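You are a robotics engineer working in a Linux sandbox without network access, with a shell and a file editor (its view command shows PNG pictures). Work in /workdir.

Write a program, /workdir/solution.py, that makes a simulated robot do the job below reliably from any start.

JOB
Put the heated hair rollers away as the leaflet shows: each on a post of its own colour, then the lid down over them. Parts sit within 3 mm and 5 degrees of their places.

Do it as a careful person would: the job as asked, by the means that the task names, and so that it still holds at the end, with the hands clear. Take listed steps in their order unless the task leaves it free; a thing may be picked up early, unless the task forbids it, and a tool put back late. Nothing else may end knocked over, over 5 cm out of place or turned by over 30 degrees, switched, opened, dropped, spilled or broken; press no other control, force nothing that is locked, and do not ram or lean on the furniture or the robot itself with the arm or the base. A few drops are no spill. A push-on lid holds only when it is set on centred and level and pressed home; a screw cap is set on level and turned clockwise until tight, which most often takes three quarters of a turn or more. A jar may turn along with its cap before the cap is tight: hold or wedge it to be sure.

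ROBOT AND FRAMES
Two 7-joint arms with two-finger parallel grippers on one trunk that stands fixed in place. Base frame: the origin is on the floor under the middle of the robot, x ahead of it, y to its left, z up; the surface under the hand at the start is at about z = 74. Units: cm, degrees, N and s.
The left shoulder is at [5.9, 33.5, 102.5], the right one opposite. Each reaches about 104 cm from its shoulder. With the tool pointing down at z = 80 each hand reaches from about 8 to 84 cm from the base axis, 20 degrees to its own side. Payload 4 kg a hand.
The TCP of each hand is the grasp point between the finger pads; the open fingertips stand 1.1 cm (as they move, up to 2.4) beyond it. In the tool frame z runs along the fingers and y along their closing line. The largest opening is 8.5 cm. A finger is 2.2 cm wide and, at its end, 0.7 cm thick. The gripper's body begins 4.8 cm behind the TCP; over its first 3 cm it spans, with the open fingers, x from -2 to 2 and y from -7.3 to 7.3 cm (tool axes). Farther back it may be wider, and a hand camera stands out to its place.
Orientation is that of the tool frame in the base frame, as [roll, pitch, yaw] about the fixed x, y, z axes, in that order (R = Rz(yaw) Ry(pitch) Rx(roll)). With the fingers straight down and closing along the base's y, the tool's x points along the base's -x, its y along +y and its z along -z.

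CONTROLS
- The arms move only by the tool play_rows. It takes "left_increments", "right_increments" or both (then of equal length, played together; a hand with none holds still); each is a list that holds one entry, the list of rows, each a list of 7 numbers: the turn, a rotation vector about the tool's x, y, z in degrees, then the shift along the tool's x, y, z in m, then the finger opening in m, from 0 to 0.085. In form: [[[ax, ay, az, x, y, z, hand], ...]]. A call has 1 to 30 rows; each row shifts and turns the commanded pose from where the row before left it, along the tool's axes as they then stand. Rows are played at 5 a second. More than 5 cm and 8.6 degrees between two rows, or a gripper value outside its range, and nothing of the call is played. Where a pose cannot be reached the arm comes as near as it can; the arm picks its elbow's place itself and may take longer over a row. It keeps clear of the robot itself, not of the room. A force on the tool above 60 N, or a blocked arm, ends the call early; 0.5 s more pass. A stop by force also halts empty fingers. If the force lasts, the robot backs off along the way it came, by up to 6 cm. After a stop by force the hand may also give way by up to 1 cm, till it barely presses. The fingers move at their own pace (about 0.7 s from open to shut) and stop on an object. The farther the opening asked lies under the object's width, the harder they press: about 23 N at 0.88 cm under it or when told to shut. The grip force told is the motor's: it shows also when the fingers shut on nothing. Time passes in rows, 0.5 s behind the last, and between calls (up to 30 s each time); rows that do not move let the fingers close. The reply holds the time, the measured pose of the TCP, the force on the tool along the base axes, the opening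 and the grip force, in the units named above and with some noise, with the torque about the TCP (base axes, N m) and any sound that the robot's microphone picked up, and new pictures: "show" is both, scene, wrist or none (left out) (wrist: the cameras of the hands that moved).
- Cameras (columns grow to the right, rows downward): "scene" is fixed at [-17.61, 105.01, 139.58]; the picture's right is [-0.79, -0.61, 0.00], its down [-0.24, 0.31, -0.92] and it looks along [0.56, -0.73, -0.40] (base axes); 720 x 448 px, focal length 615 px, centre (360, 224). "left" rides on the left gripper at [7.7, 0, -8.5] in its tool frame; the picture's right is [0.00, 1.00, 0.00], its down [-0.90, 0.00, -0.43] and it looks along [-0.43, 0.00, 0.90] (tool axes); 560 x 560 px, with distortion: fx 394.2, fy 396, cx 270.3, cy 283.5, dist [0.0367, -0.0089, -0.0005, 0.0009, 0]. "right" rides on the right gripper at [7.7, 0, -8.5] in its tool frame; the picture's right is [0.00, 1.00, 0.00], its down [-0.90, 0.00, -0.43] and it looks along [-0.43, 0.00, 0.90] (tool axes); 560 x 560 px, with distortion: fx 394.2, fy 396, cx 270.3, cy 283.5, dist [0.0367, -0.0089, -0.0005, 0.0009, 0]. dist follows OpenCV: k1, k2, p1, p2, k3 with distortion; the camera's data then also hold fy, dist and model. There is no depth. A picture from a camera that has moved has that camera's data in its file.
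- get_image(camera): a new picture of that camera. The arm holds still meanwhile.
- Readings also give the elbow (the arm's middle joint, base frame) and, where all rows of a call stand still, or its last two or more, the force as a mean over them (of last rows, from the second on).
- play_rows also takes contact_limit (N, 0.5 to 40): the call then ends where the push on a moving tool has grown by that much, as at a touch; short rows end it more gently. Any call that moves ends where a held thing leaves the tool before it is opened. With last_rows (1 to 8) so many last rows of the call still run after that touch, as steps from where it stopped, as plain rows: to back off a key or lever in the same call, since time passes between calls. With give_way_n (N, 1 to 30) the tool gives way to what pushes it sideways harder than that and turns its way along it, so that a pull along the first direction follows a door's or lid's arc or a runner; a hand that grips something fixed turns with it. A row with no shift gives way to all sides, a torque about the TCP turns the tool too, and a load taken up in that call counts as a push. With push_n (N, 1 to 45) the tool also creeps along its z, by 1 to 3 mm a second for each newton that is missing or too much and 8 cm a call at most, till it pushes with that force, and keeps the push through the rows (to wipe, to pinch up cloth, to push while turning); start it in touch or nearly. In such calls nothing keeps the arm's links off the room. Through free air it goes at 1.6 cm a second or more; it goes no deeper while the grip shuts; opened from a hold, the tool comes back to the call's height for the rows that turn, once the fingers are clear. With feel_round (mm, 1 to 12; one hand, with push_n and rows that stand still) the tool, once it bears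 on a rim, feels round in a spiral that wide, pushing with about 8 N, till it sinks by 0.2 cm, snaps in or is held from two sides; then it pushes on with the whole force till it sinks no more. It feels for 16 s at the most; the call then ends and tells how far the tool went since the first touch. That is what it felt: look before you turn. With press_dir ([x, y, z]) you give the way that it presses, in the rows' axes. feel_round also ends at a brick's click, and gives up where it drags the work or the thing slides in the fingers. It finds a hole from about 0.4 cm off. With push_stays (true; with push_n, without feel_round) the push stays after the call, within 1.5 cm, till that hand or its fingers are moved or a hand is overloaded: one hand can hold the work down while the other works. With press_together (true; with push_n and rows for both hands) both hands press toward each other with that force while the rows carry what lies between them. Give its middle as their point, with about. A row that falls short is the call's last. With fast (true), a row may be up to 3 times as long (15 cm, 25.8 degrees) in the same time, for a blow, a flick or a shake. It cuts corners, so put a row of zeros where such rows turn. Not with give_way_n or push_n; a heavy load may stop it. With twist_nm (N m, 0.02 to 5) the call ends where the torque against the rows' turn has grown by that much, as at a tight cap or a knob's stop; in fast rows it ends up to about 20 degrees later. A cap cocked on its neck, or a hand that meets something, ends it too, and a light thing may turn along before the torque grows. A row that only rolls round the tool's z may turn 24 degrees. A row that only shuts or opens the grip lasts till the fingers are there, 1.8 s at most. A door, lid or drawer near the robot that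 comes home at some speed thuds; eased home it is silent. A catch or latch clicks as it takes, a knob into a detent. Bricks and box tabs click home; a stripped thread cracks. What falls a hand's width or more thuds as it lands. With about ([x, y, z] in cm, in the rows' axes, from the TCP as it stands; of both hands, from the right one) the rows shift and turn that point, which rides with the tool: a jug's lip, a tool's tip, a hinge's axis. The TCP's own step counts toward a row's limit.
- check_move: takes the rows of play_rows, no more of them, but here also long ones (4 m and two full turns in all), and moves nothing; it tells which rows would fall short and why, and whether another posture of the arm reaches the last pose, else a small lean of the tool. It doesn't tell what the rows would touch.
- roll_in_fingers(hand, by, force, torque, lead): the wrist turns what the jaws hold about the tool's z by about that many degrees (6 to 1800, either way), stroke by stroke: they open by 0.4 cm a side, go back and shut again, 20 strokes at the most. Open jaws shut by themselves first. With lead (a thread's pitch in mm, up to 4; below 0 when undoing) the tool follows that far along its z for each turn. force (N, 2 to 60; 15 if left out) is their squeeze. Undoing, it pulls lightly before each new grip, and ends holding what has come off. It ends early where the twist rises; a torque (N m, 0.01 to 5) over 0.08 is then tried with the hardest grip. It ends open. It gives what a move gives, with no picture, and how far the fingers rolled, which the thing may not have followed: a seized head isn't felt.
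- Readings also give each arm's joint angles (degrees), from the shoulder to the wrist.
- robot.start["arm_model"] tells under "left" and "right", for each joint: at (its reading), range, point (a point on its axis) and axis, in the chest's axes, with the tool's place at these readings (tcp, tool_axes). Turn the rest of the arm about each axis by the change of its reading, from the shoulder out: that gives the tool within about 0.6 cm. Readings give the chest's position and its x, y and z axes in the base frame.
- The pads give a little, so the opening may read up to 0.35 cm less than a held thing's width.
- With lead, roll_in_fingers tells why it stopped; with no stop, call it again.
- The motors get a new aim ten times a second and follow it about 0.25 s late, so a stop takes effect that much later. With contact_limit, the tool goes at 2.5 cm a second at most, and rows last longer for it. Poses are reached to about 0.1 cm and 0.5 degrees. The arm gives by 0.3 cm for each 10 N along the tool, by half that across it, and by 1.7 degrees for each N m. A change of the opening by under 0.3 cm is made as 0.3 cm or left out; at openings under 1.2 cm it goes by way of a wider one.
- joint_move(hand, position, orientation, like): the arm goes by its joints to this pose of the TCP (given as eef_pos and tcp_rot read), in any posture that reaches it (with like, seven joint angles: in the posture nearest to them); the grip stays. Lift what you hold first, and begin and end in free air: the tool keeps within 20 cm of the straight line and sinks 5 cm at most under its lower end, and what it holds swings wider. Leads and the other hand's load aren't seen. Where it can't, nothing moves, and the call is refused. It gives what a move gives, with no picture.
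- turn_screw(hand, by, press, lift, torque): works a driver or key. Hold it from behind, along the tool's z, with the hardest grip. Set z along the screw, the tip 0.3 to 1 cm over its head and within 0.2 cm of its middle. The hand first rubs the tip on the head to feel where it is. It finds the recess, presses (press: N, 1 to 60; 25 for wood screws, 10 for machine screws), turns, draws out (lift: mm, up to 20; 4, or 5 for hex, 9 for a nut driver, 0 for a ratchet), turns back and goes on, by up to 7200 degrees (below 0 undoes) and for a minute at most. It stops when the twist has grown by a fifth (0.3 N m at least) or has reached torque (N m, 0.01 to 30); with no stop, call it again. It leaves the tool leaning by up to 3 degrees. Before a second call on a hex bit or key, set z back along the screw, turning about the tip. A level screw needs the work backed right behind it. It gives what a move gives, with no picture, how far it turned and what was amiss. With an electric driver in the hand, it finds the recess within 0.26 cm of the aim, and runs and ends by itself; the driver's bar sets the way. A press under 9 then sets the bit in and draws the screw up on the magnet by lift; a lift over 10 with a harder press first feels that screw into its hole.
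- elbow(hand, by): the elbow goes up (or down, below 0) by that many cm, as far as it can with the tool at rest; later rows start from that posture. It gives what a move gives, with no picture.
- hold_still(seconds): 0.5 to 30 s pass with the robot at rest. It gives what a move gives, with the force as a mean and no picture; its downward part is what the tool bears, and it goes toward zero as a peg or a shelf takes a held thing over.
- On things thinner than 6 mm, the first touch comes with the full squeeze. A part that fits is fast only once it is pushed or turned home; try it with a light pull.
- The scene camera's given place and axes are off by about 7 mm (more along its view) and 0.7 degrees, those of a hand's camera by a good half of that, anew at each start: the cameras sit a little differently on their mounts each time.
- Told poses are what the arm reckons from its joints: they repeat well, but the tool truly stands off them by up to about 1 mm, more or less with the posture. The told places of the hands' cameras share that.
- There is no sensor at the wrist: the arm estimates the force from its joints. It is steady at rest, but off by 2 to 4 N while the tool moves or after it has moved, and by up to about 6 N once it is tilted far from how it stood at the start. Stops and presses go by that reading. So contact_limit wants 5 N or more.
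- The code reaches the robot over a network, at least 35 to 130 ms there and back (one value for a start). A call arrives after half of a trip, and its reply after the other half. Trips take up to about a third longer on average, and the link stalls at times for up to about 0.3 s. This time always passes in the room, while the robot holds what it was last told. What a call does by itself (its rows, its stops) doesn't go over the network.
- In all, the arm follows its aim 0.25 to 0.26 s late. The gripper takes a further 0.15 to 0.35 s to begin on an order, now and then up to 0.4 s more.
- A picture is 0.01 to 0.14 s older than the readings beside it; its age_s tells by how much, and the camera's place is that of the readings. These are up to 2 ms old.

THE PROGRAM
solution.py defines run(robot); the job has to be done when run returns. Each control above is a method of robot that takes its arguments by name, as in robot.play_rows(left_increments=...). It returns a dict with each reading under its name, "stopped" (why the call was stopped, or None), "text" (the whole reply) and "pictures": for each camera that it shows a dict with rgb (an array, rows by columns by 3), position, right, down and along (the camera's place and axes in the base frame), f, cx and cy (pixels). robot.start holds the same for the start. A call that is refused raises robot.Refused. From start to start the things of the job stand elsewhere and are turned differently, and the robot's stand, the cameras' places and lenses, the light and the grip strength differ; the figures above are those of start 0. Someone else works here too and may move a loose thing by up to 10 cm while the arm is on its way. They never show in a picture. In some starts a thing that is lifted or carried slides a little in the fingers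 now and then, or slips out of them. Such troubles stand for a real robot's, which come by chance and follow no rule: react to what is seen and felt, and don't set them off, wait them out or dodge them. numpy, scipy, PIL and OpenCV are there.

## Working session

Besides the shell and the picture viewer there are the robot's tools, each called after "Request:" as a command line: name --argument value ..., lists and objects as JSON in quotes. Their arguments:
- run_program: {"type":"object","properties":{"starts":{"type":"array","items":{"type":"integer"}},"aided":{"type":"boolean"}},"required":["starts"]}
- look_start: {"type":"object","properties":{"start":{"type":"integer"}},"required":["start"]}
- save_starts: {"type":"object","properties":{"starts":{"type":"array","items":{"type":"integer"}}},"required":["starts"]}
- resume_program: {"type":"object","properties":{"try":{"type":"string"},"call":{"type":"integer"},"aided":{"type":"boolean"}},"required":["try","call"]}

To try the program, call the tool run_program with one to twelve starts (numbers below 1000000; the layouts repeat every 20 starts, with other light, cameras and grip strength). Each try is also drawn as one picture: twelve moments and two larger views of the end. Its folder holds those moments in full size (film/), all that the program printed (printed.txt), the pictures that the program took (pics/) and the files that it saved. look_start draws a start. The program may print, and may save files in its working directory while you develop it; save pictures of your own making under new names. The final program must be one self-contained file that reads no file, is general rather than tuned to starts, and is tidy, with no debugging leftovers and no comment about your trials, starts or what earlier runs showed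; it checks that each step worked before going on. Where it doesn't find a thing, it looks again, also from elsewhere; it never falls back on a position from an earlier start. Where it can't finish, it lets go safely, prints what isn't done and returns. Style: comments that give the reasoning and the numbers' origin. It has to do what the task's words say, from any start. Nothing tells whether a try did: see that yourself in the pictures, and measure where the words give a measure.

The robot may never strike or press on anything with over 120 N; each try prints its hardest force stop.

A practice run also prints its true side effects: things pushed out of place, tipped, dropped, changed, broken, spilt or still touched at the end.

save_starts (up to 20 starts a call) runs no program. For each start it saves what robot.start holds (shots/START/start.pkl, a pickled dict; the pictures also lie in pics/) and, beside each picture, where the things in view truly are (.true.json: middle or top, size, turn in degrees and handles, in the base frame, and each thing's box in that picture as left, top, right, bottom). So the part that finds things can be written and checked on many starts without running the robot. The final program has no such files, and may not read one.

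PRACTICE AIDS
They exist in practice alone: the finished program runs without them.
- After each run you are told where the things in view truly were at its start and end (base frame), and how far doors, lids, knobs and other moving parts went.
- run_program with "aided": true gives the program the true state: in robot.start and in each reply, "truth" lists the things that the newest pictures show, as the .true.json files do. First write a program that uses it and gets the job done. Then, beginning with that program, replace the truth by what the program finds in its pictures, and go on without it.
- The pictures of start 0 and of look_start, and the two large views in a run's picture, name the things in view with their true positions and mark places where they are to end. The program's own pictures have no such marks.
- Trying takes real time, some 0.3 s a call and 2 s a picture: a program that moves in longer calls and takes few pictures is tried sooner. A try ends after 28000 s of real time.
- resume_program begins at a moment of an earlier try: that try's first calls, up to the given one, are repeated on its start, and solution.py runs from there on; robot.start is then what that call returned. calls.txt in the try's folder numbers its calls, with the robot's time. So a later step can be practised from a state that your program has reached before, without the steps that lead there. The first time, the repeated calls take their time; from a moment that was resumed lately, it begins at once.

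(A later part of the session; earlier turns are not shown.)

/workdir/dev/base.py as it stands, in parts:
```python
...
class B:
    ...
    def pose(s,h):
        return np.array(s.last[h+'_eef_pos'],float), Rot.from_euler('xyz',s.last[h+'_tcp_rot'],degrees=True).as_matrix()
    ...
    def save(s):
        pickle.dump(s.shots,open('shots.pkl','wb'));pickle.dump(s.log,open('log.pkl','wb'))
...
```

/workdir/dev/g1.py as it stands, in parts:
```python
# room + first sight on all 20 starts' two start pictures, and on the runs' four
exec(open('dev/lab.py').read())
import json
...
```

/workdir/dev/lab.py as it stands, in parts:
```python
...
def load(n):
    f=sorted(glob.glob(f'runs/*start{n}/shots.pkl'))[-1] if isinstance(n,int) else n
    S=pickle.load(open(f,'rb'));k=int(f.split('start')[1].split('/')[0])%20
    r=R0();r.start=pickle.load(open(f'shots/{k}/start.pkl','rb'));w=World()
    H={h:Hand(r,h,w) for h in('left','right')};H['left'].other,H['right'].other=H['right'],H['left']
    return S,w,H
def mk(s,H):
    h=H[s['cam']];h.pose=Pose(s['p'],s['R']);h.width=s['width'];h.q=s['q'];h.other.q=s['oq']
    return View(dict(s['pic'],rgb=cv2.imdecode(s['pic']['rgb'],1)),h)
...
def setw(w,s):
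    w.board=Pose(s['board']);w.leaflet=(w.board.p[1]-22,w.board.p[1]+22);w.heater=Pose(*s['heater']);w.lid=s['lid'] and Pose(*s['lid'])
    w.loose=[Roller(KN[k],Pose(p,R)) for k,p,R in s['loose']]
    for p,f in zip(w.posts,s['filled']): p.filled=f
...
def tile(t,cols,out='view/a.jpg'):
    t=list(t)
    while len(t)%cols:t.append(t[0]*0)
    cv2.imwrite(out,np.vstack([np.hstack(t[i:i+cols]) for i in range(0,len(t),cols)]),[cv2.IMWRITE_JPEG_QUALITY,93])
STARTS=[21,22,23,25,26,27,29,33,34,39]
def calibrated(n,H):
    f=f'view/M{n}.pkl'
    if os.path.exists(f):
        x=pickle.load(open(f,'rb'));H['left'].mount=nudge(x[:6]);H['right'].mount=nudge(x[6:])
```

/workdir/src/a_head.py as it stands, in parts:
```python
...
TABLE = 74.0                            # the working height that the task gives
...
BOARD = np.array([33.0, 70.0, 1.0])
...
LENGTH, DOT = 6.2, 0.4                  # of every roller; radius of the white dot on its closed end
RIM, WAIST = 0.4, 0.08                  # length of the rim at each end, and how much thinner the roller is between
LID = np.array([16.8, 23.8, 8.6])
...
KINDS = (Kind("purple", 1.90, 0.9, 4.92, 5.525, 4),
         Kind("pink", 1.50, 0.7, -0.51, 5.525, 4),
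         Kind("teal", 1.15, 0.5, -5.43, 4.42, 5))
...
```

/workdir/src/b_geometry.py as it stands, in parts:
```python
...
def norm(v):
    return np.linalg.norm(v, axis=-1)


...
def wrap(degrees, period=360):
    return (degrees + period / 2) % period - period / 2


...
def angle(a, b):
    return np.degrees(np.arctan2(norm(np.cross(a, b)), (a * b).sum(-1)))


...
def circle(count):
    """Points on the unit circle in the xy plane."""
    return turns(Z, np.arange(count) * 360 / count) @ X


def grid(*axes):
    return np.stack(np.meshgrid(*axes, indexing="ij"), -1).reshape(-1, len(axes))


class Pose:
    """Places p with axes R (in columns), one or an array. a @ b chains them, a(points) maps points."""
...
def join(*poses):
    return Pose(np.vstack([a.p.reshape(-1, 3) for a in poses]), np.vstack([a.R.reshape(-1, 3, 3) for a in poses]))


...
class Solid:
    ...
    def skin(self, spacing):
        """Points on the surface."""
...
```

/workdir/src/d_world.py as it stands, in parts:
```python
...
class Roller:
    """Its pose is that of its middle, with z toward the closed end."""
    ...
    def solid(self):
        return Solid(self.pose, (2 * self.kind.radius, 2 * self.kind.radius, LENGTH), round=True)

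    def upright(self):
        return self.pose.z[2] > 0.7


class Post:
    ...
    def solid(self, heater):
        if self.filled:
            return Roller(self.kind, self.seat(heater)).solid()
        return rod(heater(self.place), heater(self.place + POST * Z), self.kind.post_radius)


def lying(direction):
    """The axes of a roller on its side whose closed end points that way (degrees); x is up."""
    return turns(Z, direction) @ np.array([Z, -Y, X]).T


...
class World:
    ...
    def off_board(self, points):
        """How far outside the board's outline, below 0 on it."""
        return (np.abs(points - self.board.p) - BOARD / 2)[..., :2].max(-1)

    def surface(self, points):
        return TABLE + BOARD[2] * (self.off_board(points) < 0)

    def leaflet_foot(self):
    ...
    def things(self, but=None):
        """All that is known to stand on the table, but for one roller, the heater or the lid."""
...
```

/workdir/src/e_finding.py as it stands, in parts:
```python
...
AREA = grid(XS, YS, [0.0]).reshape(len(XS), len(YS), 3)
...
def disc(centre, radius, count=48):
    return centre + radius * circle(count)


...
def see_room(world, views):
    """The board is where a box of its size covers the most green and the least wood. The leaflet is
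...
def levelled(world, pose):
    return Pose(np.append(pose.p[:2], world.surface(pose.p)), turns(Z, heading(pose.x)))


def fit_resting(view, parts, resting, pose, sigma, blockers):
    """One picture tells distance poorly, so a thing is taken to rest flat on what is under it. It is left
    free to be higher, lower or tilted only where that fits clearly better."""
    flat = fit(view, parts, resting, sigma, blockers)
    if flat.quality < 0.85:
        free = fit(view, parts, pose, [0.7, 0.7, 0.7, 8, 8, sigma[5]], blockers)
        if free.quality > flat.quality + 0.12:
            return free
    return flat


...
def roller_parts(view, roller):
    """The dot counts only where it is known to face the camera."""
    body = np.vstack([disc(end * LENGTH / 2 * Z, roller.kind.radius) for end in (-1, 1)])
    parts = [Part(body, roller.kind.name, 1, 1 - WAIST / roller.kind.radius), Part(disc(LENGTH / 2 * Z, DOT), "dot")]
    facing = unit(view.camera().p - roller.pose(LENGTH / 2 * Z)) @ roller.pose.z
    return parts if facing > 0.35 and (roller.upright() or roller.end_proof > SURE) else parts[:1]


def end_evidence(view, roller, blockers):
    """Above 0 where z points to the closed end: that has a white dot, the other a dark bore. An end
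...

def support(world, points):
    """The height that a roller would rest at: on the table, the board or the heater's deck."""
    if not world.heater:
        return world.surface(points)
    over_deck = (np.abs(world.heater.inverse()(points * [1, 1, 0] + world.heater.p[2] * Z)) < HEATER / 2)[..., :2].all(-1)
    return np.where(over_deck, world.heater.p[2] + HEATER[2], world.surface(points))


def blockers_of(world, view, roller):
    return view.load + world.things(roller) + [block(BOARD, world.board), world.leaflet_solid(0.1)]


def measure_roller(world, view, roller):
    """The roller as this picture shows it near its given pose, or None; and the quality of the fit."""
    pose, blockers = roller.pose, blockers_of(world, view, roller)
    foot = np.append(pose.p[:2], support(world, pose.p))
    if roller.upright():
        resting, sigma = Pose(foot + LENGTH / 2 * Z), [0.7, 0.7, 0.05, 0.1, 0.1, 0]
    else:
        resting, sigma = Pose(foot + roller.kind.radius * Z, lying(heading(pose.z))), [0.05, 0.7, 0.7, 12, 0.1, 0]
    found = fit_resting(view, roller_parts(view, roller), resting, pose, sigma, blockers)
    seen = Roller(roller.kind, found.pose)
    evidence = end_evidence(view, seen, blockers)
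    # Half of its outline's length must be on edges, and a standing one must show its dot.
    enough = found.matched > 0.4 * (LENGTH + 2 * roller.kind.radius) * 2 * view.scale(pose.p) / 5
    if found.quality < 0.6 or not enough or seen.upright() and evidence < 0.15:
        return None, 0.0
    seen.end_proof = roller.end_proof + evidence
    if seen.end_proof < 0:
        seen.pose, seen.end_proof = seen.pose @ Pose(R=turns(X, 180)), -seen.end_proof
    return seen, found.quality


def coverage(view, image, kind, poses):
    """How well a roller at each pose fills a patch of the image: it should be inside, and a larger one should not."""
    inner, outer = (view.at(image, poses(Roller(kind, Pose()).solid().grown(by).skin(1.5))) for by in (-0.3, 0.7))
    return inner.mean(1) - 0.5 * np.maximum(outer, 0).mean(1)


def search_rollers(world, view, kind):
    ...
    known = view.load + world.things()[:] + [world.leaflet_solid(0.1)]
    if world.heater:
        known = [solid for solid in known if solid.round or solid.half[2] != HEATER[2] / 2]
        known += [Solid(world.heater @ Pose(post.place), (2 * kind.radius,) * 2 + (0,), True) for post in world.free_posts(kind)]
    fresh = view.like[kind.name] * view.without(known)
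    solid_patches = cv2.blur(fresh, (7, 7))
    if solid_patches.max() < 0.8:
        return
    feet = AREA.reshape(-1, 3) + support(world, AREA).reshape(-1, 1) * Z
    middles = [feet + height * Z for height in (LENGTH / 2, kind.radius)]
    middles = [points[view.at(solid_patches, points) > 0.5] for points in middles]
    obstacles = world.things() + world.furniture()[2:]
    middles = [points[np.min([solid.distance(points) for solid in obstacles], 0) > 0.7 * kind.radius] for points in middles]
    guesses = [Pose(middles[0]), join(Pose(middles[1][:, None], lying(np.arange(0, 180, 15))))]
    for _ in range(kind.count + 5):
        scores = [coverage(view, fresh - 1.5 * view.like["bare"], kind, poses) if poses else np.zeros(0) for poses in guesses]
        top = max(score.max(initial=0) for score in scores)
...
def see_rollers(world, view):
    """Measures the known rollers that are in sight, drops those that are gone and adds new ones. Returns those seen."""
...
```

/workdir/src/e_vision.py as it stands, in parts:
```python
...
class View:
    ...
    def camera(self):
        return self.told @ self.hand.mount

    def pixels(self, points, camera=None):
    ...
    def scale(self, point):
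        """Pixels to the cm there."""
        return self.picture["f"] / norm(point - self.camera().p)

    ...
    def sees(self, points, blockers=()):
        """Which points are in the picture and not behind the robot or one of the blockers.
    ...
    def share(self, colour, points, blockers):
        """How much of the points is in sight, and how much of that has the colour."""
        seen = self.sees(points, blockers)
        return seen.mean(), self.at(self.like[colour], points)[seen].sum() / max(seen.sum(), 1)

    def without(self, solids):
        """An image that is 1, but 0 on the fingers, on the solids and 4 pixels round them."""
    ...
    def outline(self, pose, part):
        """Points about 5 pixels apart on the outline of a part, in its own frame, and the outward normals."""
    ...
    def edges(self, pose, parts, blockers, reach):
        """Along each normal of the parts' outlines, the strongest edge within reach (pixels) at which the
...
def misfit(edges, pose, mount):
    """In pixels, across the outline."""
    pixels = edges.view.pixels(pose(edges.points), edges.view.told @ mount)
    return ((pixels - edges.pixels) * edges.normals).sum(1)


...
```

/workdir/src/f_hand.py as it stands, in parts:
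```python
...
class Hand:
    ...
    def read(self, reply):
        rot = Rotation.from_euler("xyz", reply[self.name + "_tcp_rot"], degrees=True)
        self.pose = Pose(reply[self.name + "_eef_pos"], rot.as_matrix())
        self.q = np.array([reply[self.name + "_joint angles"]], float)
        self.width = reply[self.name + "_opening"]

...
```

```bash
cd /workdir && export OMP_NUM_THREADS=1 && cat > dev/g2.py <<'E'
# size calibration of rollers: fit true standing rollers in near views, radial residuals by zone
exec(open('dev/lab.py').read())
R={}
for n in STARTS:
    S,w,H=load(n);calibrated(n,H)
    for i,s in enumerate(S):
        if s['tag'] not in('near','hover') or n==33 and i>69: continue
        setw(w,s);v=mk(s,H)
        for o in w.loose:
            sc=v.scale(o.pose.p)
            if sc<15: continue
            bl=blockers_of(w,v,o);o.end_proof=0
            P=roller_parts(v,o)
            f=fit(v,P,o.pose,[.7,.7,.05,.1,.1,0] if o.upright() else [.05,.7,.7,12,.1,0],bl)
            if f.matched<40: continue
            e,_=v.edges(f.pose,P,bl,3);r=-misfit(e,f.pose,v.hand.mount)/np.array([v.scale(p) for p in f.pose(e.points)])
            z=e.points[:,2];rad=norm(e.points[:,:2])
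            for name,m in (('dot',rad<.5),('top',(z>3.09)&(rad>.5)),('bot',z<-3.09),('rimside',(np.abs(z)>2.7)&(np.abs(z)<3.09)),('w2.3',(np.abs(z)>2.3)&(np.abs(z)<2.7)),('waist',np.abs(z)<2.3)):
                if m.any(): R.setdefault((o.kind.name,bool(o.upright()),name),[]).extend(r[m])
            R.setdefault((o.kind.name,bool(o.upright()),'Q'),[]).append(f.quality)
            R.setdefault((o.kind.name,bool(o.upright()),'err'),[]).append(norm(f.pose.p-o.pose.p))
for k in sorted(R): print(k,len(R[k]),np.percentile(R[k],[5,25,50,75,95]).round(3).tolist())
E
python dev/g2.py
```

```text
('pink', False, 'Q') 51 [0.672, 0.863, 0.916, 0.963, 0.986]
('pink', False, 'bot') 644 [-0.117, -0.043, -0.018, -0.004, 0.012]
('pink', False, 'err') 51 [0.059, 0.088, 0.116, 0.138, 0.168]
('pink', False, 'rimside') 280 [-0.083, -0.001, 0.014, 0.023, 0.038]
('pink', False, 'top') 563 [-0.083, -0.036, -0.018, -0.005, 0.02]
('pink', False, 'w2.3') 301 [-0.079, -0.022, 0.001, 0.072, 0.107]
('pink', False, 'waist') 1735 [-0.035, -0.019, -0.01, 0.0, 0.011]
('pink', True, 'Q') 85 [0.713, 0.8, 0.851, 0.905, 0.979]
('pink', True, 'bot') 1082 [-0.158, -0.088, -0.04, -0.009, 0.029]
('pink', True, 'dot') 645 [-0.034, -0.011, 0.004, 0.02, 0.044]
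('pink', True, 'err') 85 [0.042, 0.066, 0.088, 0.116, 0.168]
('pink', True, 'rimside') 185 [-0.076, -0.006, 0.01, 0.02, 0.039]
('pink', True, 'top') 2095 [-0.056, -0.025, -0.013, -0.003, 0.01]
('pink', True, 'w2.3') 201 [-0.024, 0.045, 0.083, 0.1, 0.123]
('pink', True, 'waist') 1203 [-0.041, -0.007, 0.006, 0.024, 0.081]
('purple', False, 'Q') 36 [0.739, 0.77, 0.818, 0.901, 0.953]
('purple', False, 'bot') 480 [-0.111, -0.061, -0.036, -0.021, -0.0]
('purple', False, 'err') 36 [0.074, 0.095, 0.121, 0.159, 0.202]
('purple', False, 'rimside') 173 [-0.069, -0.022, -0.002, 0.013, 0.028]
('purple', False, 'top') 701 [-0.056, -0.028, -0.014, -0.001, 0.018]
('purple', False, 'w2.3') 193 [-0.015, 0.019, 0.056, 0.082, 0.105]
('purple', False, 'waist') 1130 [-0.02, -0.008, 0.002, 0.011, 0.026]
('purple', True, 'Q') 81 [0.812, 0.897, 0.933, 0.967, 1.0]
('purple', True, 'bot') 1008 [-0.085, -0.028, -0.012, 0.004, 0.048]
('purple', True, 'dot') 922 [-0.025, -0.006, 0.007, 0.021, 0.04]
('purple', True, 'err') 81 [0.03, 0.049, 0.068, 0.091, 0.121]
('purple', True, 'rimside') 125 [-0.086, -0.018, -0.001, 0.009, 0.036]
('purple', True, 'top') 2820 [-0.056, -0.019, -0.009, -0.001, 0.008]
('purple', True, 'w2.3') 136 [-0.032, 0.047, 0.072, 0.085, 0.107]
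('purple', True, 'waist') 707 [-0.069, -0.002, 0.01, 0.036, 0.08]
('teal', False, 'Q') 46 [0.749, 0.897, 0.931, 0.963, 1.0]
('teal', False, 'bot') 440 [-0.089, -0.041, -0.017, -0.003, 0.023]
('teal', False, 'dot') 4 [0.002, 0.008, 0.018, 0.026, 0.027]
('teal', False, 'err') 46 [0.053, 0.112, 0.14, 0.18, 0.238]
('teal', False, 'rimside') 255 [-0.059, -0.021, -0.007, 0.011, 0.03]
('teal', False, 'top') 426 [-0.112, -0.031, -0.013, -0.002, 0.017]
('teal', False, 'w2.3') 258 [-0.034, -0.008, 0.009, 0.052, 0.101]
('teal', False, 'waist') 1542 [-0.035, -0.02, -0.011, -0.001, 0.012]
('teal', True, 'Q') 201 [0.84, 0.896, 0.923, 0.95, 0.984]
('teal', True, 'bot') 2228 [-0.064, -0.025, -0.009, 0.006, 0.059]
('teal', True, 'dot') 1801 [-0.027, -0.007, 0.007, 0.024, 0.046]
('teal', True, 'err') 201 [0.022, 0.048, 0.073, 0.1, 0.153]
('teal', True, 'rimside') 514 [-0.053, -0.017, -0.003, 0.007, 0.032]
('teal', True, 'top') 3176 [-0.06, -0.029, -0.012, -0.003, 0.008]
('teal', True, 'w2.3') 572 [-0.005, 0.044, 0.069, 0.086, 0.107]
('teal', True, 'waist') 3294 [-0.024, -0.01, -0.001, 0.012, 0.065]
```

```bash
cd /workdir && export OMP_NUM_THREADS=1 && python - <<'E'
s=open('src/a_head.py').read()
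s=s.replace("RIM, WAIST = 0.4, 0.08","RIM, WAIST = 0.6, 0.08")
open('src/a_head.py','w').write(s)
s=open('src/e_finding.py').read()
s=s.replace('''    """The dot counts only where it is known to face the camera."""
    body = np.vstack([disc(end * LENGTH / 2 * Z, roller.kind.radius) for end in (-1, 1)])
''','''    """The edges are bevelled by 0.06 cm. The dot counts only where it is known to face the camera."""
    body = np.vstack([disc(end * (LENGTH / 2 - 0.06 + bevel) * Z, roller.kind.radius - bevel)
                      for end in (-1, 1) for bevel in (0, 0.06)])
''')
open('src/e_finding.py','w').write(s)
E
cat > dev/g3.py <<'E'
# right vs rival hypothesis for true rollers
exec(open('dev/lab.py').read())
rows=[]
for n in eval(sys.argv[1]):
    S,w,H=load(n);calibrated(n,H)
    for i,s in enumerate(S):
        if s['tag'] not in('start','high','hover','calib') or n==33 and i>69 or i>45: continue
        setw(w,s);v=mk(s,H)
        for o in w.loose:
            bl=blockers_of(w,v,o)
            if v.share(o.kind.name,o.solid().skin(1.5),bl)[0]<.6: continue
            eye=v.camera().p;ray=o.pose.p-eye;sup=support(w,o.pose.p)
            img=v.like[o.kind.name]*v.without(w.things(o))-1.5*v.like['bare']
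            def at(z):
                c=eye+ray*(z-eye[2])/ray[2];return c+grid(np.arange(-1,1.1,.5),np.arange(-1,1.1,.5),[0])+[.2,.15,0]
            out=[]
            for poses,sig in((Pose(at(sup+3.1)),[.7,.7,.05,.1,.1,0]),(join(Pose(at(sup+o.kind.radius)[:,None],lying(np.arange(0,180,15)))),[.05,.7,.7,12,.1,0])):
                sc=coverage(v,img,o.kind,poses);r=Roller(o.kind,poses[sc.argmax()])
                f=fit(v,roller_parts(v,r)[:1],r.pose,sig,bl);r.pose=f.pose
                c=r.pose(3.1*Z);pts=r.pose(np.vstack([disc(3.1*Z,q,8) for q in(.15,.8*o.kind.radius)]));m=np.median(v.at(v.pale,pts).reshape(2,8),1)
                out+=[sc.max(),f.quality,f.matched/((LENGTH+2*o.kind.radius)*2*v.scale(r.pose.p)/5),end_evidence(v,r,bl),m[0]-m[1]]
            rows.append([n,i,KINDS.index(o.kind),o.upright(),v.scale(o.pose.p)]+out)
np.save(f'view/g3_{sys.argv[2]}.npy',np.array(rows,float))
E
python dev/g3.py "STARTS[:5]" a & python dev/g3.py "STARTS[5:]" b; wait
cat > dev/g3b.py <<'E'
import numpy as np
np.set_printoptions(precision=2,suppress=True,linewidth=200)
A=np.vstack([np.load('view/g3_a.npy'),np.load('view/g3_b.npy')])
names='covS qS mS evS dS covL qL mL evL dL'.split()
for up in(1,0):
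  for lo,hi in((0,9),(9,14),(14,99)):
    B=A[(A[:,3]==up)&(A[:,4]>lo)&(A[:,4]<=hi)];print('upright',up,lo,hi,len(B))
    print(names);print(np.percentile(B[:,5:],[2,10,50,90,98],axis=0))
E
python dev/g3b.py
```

```text
upright 1 0 9 294
['covS', 'qS', 'mS', 'evS', 'dS', 'covL', 'qL', 'mL', 'evL', 'dL']
[[ 0.5   0.84  0.57  0.    0.   -0.04  0.35  0.37 -0.56 -0.33]
 [ 0.61  0.9   0.69  0.    0.44  0.29  0.47  0.49 -0.38 -0.22]
 [ 0.8   1.    0.86  0.76  0.95  0.65  0.77  0.69 -0.   -0.01]
 [ 0.85  1.    1.04  1.    1.09  0.79  0.95  0.93  0.35  0.65]
 [ 0.88  1.    1.15  1.    1.15  0.82  1.    1.    0.5   0.99]]
upright 1 9 14 187
['covS', 'qS', 'mS', 'evS', 'dS', 'covL', 'qL', 'mL', 'evL', 'dL']
[[ 0.55  0.74  0.53  0.    0.   -0.08  0.23  0.25 -0.76 -0.37]
 [ 0.65  0.86  0.63  0.    0.42  0.26  0.39  0.39 -0.5  -0.22]
 [ 0.8   0.97  0.86  1.    0.92  0.67  0.64  0.6  -0.04 -0.03]
 [ 0.85  1.    1.09  1.    1.12  0.8   0.84  0.82  0.24  0.28]
 [ 0.87  1.    1.22  1.    1.83  0.82  0.91  0.89  0.6   0.99]]
upright 1 14 99 150
['covS', 'qS', 'mS', 'evS', 'dS', 'covL', 'qL', 'mL', 'evL', 'dL']
[[ 0.57  0.74  0.47  0.    0.   -0.17  0.11  0.1  -0.63 -0.44]
 [ 0.76  0.83  0.58  1.    0.42 -0.13  0.16  0.15 -0.29 -0.18]
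 [ 0.84  0.95  0.71  1.    0.9   0.35  0.33  0.3   0.   -0.  ]
 [ 0.92  1.    0.91  1.    1.12  0.74  0.61  0.53  0.48  0.11]
 [ 0.96  1.    0.99  1.    1.18  0.79  0.71  0.59  0.78  0.72]]
upright 0 0 9 68
['covS', 'qS', 'mS', 'evS', 'dS', 'covL', 'qL', 'mL', 'evL', 'dL']
[[-0.37  0.    0.   -0.96 -1.59  0.54  0.69  0.56 -0.82 -1.64]
 [-0.05  0.    0.   -0.21 -0.14  0.67  0.82  0.66 -0.74 -1.15]
 [ 0.25  0.29  0.21  0.07  0.03  0.76  0.96  0.98  0.    0.05]
 [ 0.57  0.5   0.32  0.4   0.13  0.84  1.    1.21  0.    0.2 ]
 [ 0.74  0.78  0.56  0.54  0.24  0.86  1.    1.32  0.4   0.3 ]]
upright 0 9 14 36
['covS', 'qS', 'mS', 'evS', 'dS', 'covL', 'qL', 'mL', 'evL', 'dL']
[[-0.15  0.    0.   -0.78 -0.23  0.49  0.78  0.52 -0.97 -1.48]
 [-0.02  0.    0.   -0.21 -0.11  0.56  0.84  0.68 -0.78 -1.17]
 [ 0.37  0.27  0.16  0.    0.03  0.73  0.95  1.    0.   -0.01]
 [ 0.7   0.5   0.3   0.49  0.18  0.81  1.    1.15  0.26  0.25]
 [ 0.76  0.71  0.53  0.65  2.09  0.84  1.    1.35  0.36  0.38]]
upright 0 14 99 35
['covS', 'qS', 'mS', 'evS', 'dS', 'covL', 'qL', 'mL', 'evL', 'dL']
[[-0.23  0.11  0.09 -0.28 -0.08  0.62  0.68  0.71 -1.   -1.25]
 [ 0.19  0.14  0.11 -0.06 -0.02  0.66  0.81  0.8  -1.   -0.98]
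 [ 0.53  0.24  0.17  0.16  0.05  0.76  0.92  0.92 -0.58  0.03]
 [ 0.72  0.33  0.27  0.75  0.22  0.82  0.98  1.08  0.    0.26]
 [ 0.75  0.43  0.28  1.    0.33  0.83  1.    1.21  0.62  0.85]]
```

```bash
cd /workdir && export OMP_NUM_THREADS=1 && python - <<'E'
s=open('src/e_finding.py').read()
s=s.replace('''    # Half of its outline's length must be on edges, and a standing one must show its dot.
    enough = found.matched > 0.4 * (LENGTH + 2 * roller.kind.radius) * 2 * view.scale(pose.p) / 5
    if found.quality < 0.6 or not enough or seen.upright() and evidence < 0.15:
        return None, 0.0
''','''    # A good part of its girth must lie on edges, and a standing one must show its dot if its top is in sight.
    enough = found.matched > 0.4 * (LENGTH + 2 * roller.kind.radius) * 2 * view.scale(pose.p) / 5
    if found.quality < 0.6 or not enough or seen.upright() and evidence and evidence < 0.3:
        return None, 0.0
''')
s=s.replace("    return seen, found.quality\n","    return seen, found.quality + 0.2 * seen.upright()       # lying along the sight line, it would look much alike\n")
open('src/e_finding.py','w').write(s)
E
cat > dev/g4.py <<'E'
# fresh detection in every view, against the truth
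exec(open('dev/lab.py').read())
tags=sys.argv[2].split(',');N=dict(ok=0,miss=0,false=0,views=0);ERR=[];T0=time.process_time();bad=[]
for n in eval(sys.argv[1]):
    S,w,H=load(n);calibrated(n,H);lf=None
    for i,s in enumerate(S):
        if s['tag'] not in tags or n==33 and i>69: continue
        setw(w,s)
        if lf is None:
            b=w.board;see_room(w,[mk(x,H) for x in S[:4]]);lf=w.leaflet;w.board=b
        w.leaflet=lf;v=mk(s,H);true=w.loose;vis={}
        for o in true: vis[o]=v.share(o.kind.name,o.solid().skin(1.5),blockers_of(w,v,o))[0]
        w.loose=[];see_rollers(w,v);N['views']+=1;msg=[]
        for o in w.loose:
            t=min((t for t in true if t.kind is o.kind),key=lambda t:norm(o.pose.p-t.pose.p),default=None);d=norm(o.pose.p-t.pose.p) if t else 99
            if d>1.0 or o.upright()!=t.upright(): N['false']+=1;msg.append(('FALSE',o.kind.name,o.pose.p.round(1).tolist(),bool(o.upright()),round(float(d),1),t and round(float(vis[t]),2)))
            else:
                N['ok']+=1;vis[t]=0;ERR.append((v.scale(o.pose.p),o.upright(),d,angle(o.pose.z,t.pose.z),o.end_proof))
                if o.end_proof>.4 and angle(o.pose.z,t.pose.z)>90: msg.append(('END',o.kind.name,o.pose.p.round(1).tolist(),round(float(o.end_proof),2)))
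        for t in true:
            if vis[t]>.75: N['miss']+=1;msg.append(('miss',t.kind.name,t.pose.p.round(1).tolist(),bool(t.upright())))
        if msg: print(n,i,s['tag'],msg,flush=True)
E=np.array(ERR,float);print(N,(time.process_time()-T0)/N['views'])
for up in(1,0):
  for lo,hi in((0,9),(9,14),(14,99)):
    B=E[(E[:,1]==up)&(E[:,0]>lo)&(E[:,0]<=hi)]
    if len(B): print(up,lo,len(B),'d',np.percentile(B[:,2],[50,90,100]),'ang',np.percentile(np.abs(wrap(B[:,3],180)),[50,90,100]),'proof',np.percentile(B[:,4],[10,50,90]))
E
python dev/g4.py "STARTS[:5]" start,high,calib > view/o1 2>&1 & python dev/g4.py "STARTS[5:]" start,high,calib > view/o2 2>&1; wait; cat view/o1 view/o2
```

```text
21 0 start [('miss', 'purple', [78.7, 13.9, 78.1], True)]
21 1 start [('FALSE', 'pink', [80.3, -12.2, 77.1], True, 1.5, 1.0), ('FALSE', 'pink', [48.6, 19.8, 76.5], False, 2.4, 0.28), ('miss', 'pink', [79.2, -12.2, 78.1], True)]
21 3 high [('FALSE', 'purple', [47.2, -25.5, 74.6], False, 1.4, 1.0), ('miss', 'purple', [47.1, -25.0, 75.9], False)]
21 5 calib [('FALSE', 'pink', [48.3, 18.4, 75.6], True, 2.5, 1.0), ('miss', 'pink', [48.0, 18.2, 78.1], True)]
21 6 calib [('FALSE', 'purple', [63.9, -24.1, 76.6], True, 1.0, 0.58)]
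22 5 calib [('FALSE', 'purple', [57.4, -28.6, 77.1], True, 1.0, 0.85), ('FALSE', 'purple', [41.3, 4.4, 75.9], False, 1.1, 0.93), ('FALSE', 'teal', [50.4, -31.5, 77.1], True, 2.6, 0.78), ('miss', 'purple', [42.4, 4.3, 75.9], False), ('miss', 'purple', [57.4, -28.5, 78.1], True), ('miss', 'teal', [49.8, -33.2, 75.1], False)]
22 6 calib [('FALSE', 'teal', [77.9, -15.4, 76.2], False, 2.6, 1.0), ('miss', 'teal', [76.6, -14.1, 78.1], True)]
23 1 start [('FALSE', 'purple', [82.9, -25.0, 77.1], True, 1.6, 0.83), ('FALSE', 'purple', [63.4, -30.5, 74.4], False, 2.0, 1.0), ('miss', 'purple', [62.2, -29.8, 75.9], False), ('miss', 'purple', [81.7, -24.7, 78.1], True)]
23 2 high [('FALSE', 'purple', [83.4, -26.3, 75.9], False, 3.2, 0.43), ('FALSE', 'pink', [65.6, -7.3, 76.7], False, 2.1, 1.0), ('miss', 'pink', [64.4, -6.3, 78.1], True)]
23 3 high [('FALSE', 'purple', [82.8, -25.0, 77.1], True, 1.5, 1.0), ('miss', 'purple', [81.7, -24.7, 78.1], True)]
23 6 calib [('FALSE', 'teal', [71.2, -25.3, 77.1], True, 2.3, 1.0), ('miss', 'teal', [70.6, -23.3, 78.1], True)]
25 1 start [('FALSE', 'pink', [80.1, -26.0, 76.4], False, 2.7, 0.57)]
25 2 high [('FALSE', 'teal', [60.2, -25.1, 76.2], False, 2.8, 0.28)]
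25 3 high [('FALSE', 'pink', [78.6, -26.5, 77.1], True, 1.2, 0.83), ('miss', 'pink', [78.0, -26.7, 78.1], True)]
25 5 calib [('FALSE', 'teal', [44.6, -8.5, 75.4], True, 0.4, 0.51), ('miss', 'purple', [44.6, -0.3, 77.1], True)]
26 1 start [('FALSE', 'pink', [51.1, -19.2, 74.6], False, 1.0, 1.0), ('miss', 'pink', [50.7, -18.9, 75.5], False)]
26 2 high [('FALSE', 'pink', [65.1, -17.4, 76.6], True, 1.4, 0.6)]
26 5 calib [('FALSE', 'pink', [51.2, -17.9, 76.8], True, 1.7, 0.82), ('miss', 'pink', [50.7, -18.9, 75.5], False)]
26 6 calib [('FALSE', 'pink', [50.7, -17.7, 77.1], True, 2.0, 0.75), ('FALSE', 'pink', [66.2, -19.5, 74.6], False, 1.7, 0.92), ('FALSE', 'teal', [53.9, -18.0, 77.1], True, 2.6, 0.96), ('miss', 'pink', [65.6, -18.1, 75.5], False), ('miss', 'teal', [53.9, -19.7, 75.1], False)]
{'ok': 263, 'miss': 19, 'false': 25, 'views': 40} 0.679303916525
1 0 137 d [0.11 0.21 0.62] ang [0.01 0.02 6.32] proof [0.   0.77 1.  ]
1 9 90 d [0.1  0.17 0.81] ang [0.02 0.04 3.98] proof [0. 1. 1.]
0 0 22 d [0.13 0.29 0.32] ang [0.48 1.35 2.57] proof [0.   0.   0.75]
0 9 14 d [0.1  0.17 0.28] ang [0.52 0.84 1.22] proof [0.   0.   0.27]
27 0 start [('miss', 'teal', [45.0, 4.5, 77.1], True)]
27 2 high [('miss', 'teal', [45.0, 4.5, 77.1], True)]
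27 5 calib [('miss', 'teal', [45.0, 4.5, 77.1], True)]
27 6 calib [('miss', 'purple', [78.6, -3.9, 78.1], True)]
29 0 start [('miss', 'purple', [78.5, 10.9, 78.1], True)]
29 1 start [('FALSE', 'pink', [81.3, -21.0, 77.1], True, 1.7, 0.9), ('FALSE', 'teal', [80.8, -26.1, 77.1], True, 1.7, 1.0), ('miss', 'pink', [79.9, -21.1, 78.1], True), ('miss', 'teal', [79.4, -26.0, 78.1], True)]
29 2 high [('FALSE', 'teal', [82.2, -28.5, 75.2], False, 4.8, 0.64), ('miss', 'purple', [78.5, 10.9, 78.1], True)]
29 3 high [('FALSE', 'pink', [83.2, -21.1, 75.5], False, 4.2, 0.94), ('FALSE', 'teal', [80.6, -26.0, 77.1], True, 1.6, 1.0), ('miss', 'pink', [79.9, -21.1, 78.1], True), ('miss', 'teal', [79.4, -26.0, 78.1], True)]
33 0 start [('FALSE', 'purple', [64.8, -19.0, 77.1], True, 1.4, 0.6)]
33 1 start [('FALSE', 'pink', [79.4, -4.9, 76.5], False, 2.6, 1.0), ('miss', 'pink', [77.4, -5.5, 78.1], True)]
33 2 high [('FALSE', 'pink', [56.1, -18.5, 76.2], True, 0.9, 0.79), ('miss', 'pink', [56.4, -18.9, 75.5], False)]
33 3 high [('FALSE', 'pink', [79.1, -5.0, 76.5], False, 2.4, 1.0), ('FALSE', 'teal', [56.6, 2.5, 76.0], False, 2.6, 1.0), ('miss', 'pink', [77.4, -5.5, 78.1], True), ('miss', 'teal', [55.5, 1.5, 78.1], True)]
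33 5 calib [('FALSE', 'pink', [46.8, -6.5, 75.5], False, 4.5, 0.68)]
33 6 calib [('FALSE', 'purple', [65.1, -17.9, 76.9], True, 1.9, 0.5)]
39 1 start [('FALSE', 'pink', [80.7, -16.0, 75.5], False, 4.6, 0.99), ('miss', 'pink', [77.1, -16.9, 78.1], True)]
39 2 high [('FALSE', 'teal', [75.8, -25.0, 77.1], True, 1.1, 0.44)]
39 6 calib [('FALSE', 'pink', [66.9, -24.4, 77.1], True, 2.1, 0.78), ('miss', 'pink', [66.1, -22.7, 78.1], True)]
{'ok': 272, 'miss': 16, 'false': 15, 'views': 41} 0.6727705439756098
1 0 146 d [0.09 0.19 0.48] ang [0.01 0.02 0.03] proof [0.   0.77 1.  ]
1 9 75 d [0.07 0.14 0.27] ang [0.02 0.03 0.05] proof [0. 1. 1.]
0 0 40 d [0.13 0.22 0.71] ang [0.49 1.3  2.03] proof [0.   0.   0.36]
0 9 11 d [0.14 0.48 0.54] ang [0.42 1.22 6.02] proof [0.   0.   0.27]
```

```bash
cd /workdir && export OMP_NUM_THREADS=1 && python - <<'E'
s=open('src/d_world.py').read()
s=s.replace('''    def surface(self, points):
        return TABLE + BOARD[2] * (self.off_board(points) < 0)
''','''    def surface(self, points, margin=0.0):
        return TABLE + BOARD[2] * (self.off_board(points) < margin)
''')
open('src/d_world.py','w').write(s)
s=open('src/e_finding.py').read()
s=s.replace('''def support(world, points):
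    """The height that a roller would rest at: on the table, the board or the heater's deck."""
    if not world.heater:
        return world.surface(points)
''','''def support(world, kind, points):
    """The height that a roller would rest at: on the table, the board or the heater's deck.
    Nearer to the board than its radius it cannot be down on the table."""
    surface = world.surface(points, 0.8 * kind.radius)
    if not world.heater:
        return surface
''')
s=s.replace("HEATER[2], world.surface(points))","HEATER[2], surface)")
s=s.replace("support(world, pose.p)","support(world, roller.kind, pose.p)").replace("support(world, AREA)","support(world, kind, AREA)")
s=s.replace('''    free to be higher, lower or tilted only where that fits clearly better."""
    flat = fit(view, parts, resting, sigma, blockers)
    if flat.quality < 0.85:''','''    free to be higher, lower or tilted only from within 30 cm, and where that fits clearly better."""
    flat = fit(view, parts, resting, sigma, blockers)
    if flat.quality < 0.85 and norm(pose.p - view.camera().p) < 30:''')
s=s.replace("np.append(pose.p[:2], world.surface(pose.p))","np.append(pose.p[:2], world.surface(pose.p, 2.0))")
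open('src/e_finding.py','w').write(s)
E
cat > dev/g5.py <<'E'
# crops: python g5.py n:i:x,y,z ...   shows rgb + like + fit edges for the true roller nearest x,y
exec(open('dev/lab.py').read())
t=[]
for a in sys.argv[1:]:
    n,i,p=a.split(':');n=int(n);p=np.array(eval(p));S,w,H=load(n);calibrated(n,H);s=S[int(i)];[mk(x,H) for x in S[:4]];setw(w,s);v=mk(s,H)
    o=min(w.loose,key=lambda o:norm(o.pose.p[:2]-p[:2]));bl=blockers_of(w,v,o);P=roller_parts(v,o)
    f=fit(v,P,o.pose,[.7,.7,.05,.1,.1,0] if o.upright() else [.05,.7,.7,12,.1,0],bl);e,ins=v.edges(f.pose,P,bl,3)
    print(a,o.kind.name,f.matched,round(f.quality,2),len(e.points),'ev',end_evidence(v,Roller(o.kind,f.pose),bl),'scale',v.scale(o.pose.p))
    c=v.pixels(o.pose.p);h=int(v.scale(o.pose.p)*5);sc=160/h
    M=np.array([[sc,0,160-c[0]*sc],[0,sc,160-c[1]*sc]])
    im=cv2.warpAffine(v.picture['rgb'][:,:,::-1].copy(),M,(320,320),flags=cv2.INTER_CUBIC)
    lk=cv2.warpAffine((np.dstack([v.like['bare']*.5,v.like['dot']*.6,v.like[o.kind.name]])*255).clip(0,255).astype(np.uint8),M,(320,320))
    for part in P:
        pts,_=v.outline(f.pose,part);pts=pts[v.sees(f.pose(pts),bl)]
        for u in v.pixels(f.pose(pts)): cv2.circle(im,tuple((M@[*u,1]).round().astype(int)),1,(0,255,255),-1)
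    for u in e.pixels: cv2.circle(im,tuple((M@[*u,1]).round().astype(int)),1,(255,0,0),-1)
    t.append(np.vstack([im,lk]))
tile(t,min(6,len(t)))
E
python dev/g5.py 21:0:78.7,13.9 21:3:47,-25 21:5:48,18 23:2:64.4,-6.3 27:2:45,4.5 33:3:55.5,1.5 33:3:77.4,-5.5 39:1:77,-17 26:6:50.7,-18.9 26:6:53.9,-19.7 22:6:76.6,-14 29:2:78.5,10.9
```

```text
21:0:78.7,13.9 purple 45 0.98 46 ev 0.630353248857986 scale 7.329066302046819
21:3:47,-25 purple 27 0.79 34 ev 0.15963629863921638 scale 7.716127700149038
21:5:48,18 pink 27 0.56 34 ev 0.9927972 scale 12.312295276368285
23:2:64.4,-6.3 pink 22 0.8 24 ev 0.6923512777012374 scale 6.641809902261439
27:2:45,4.5 teal 24 0.86 28 ev 1.0 scale 8.309755558512007
33:3:55.5,1.5 teal 19 0.74 22 ev 0.8677503164406034 scale 7.254839488911934
33:3:77.4,-5.5 pink 19 0.74 22 ev 0.6011492377873147 scale 6.136915470433216
39:1:77,-17 pink 23 0.68 30 ev 0.6883544757098928 scale 7.828215065960618
26:6:50.7,-18.9 pink 14 0.88 16 ev 0.7931804093937873 scale 7.093476011450076
26:6:53.9,-19.7 teal 22 1.0 22 ev 0.7798049115846313 scale 6.963457753447224
22:6:76.6,-14 teal 23 0.7 26 ev 0.6490962178507365 scale 8.136465788828595
29:2:78.5,10.9 purple 35 0.96 36 ev 0.6171072950183917 scale 6.2926077503402
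```

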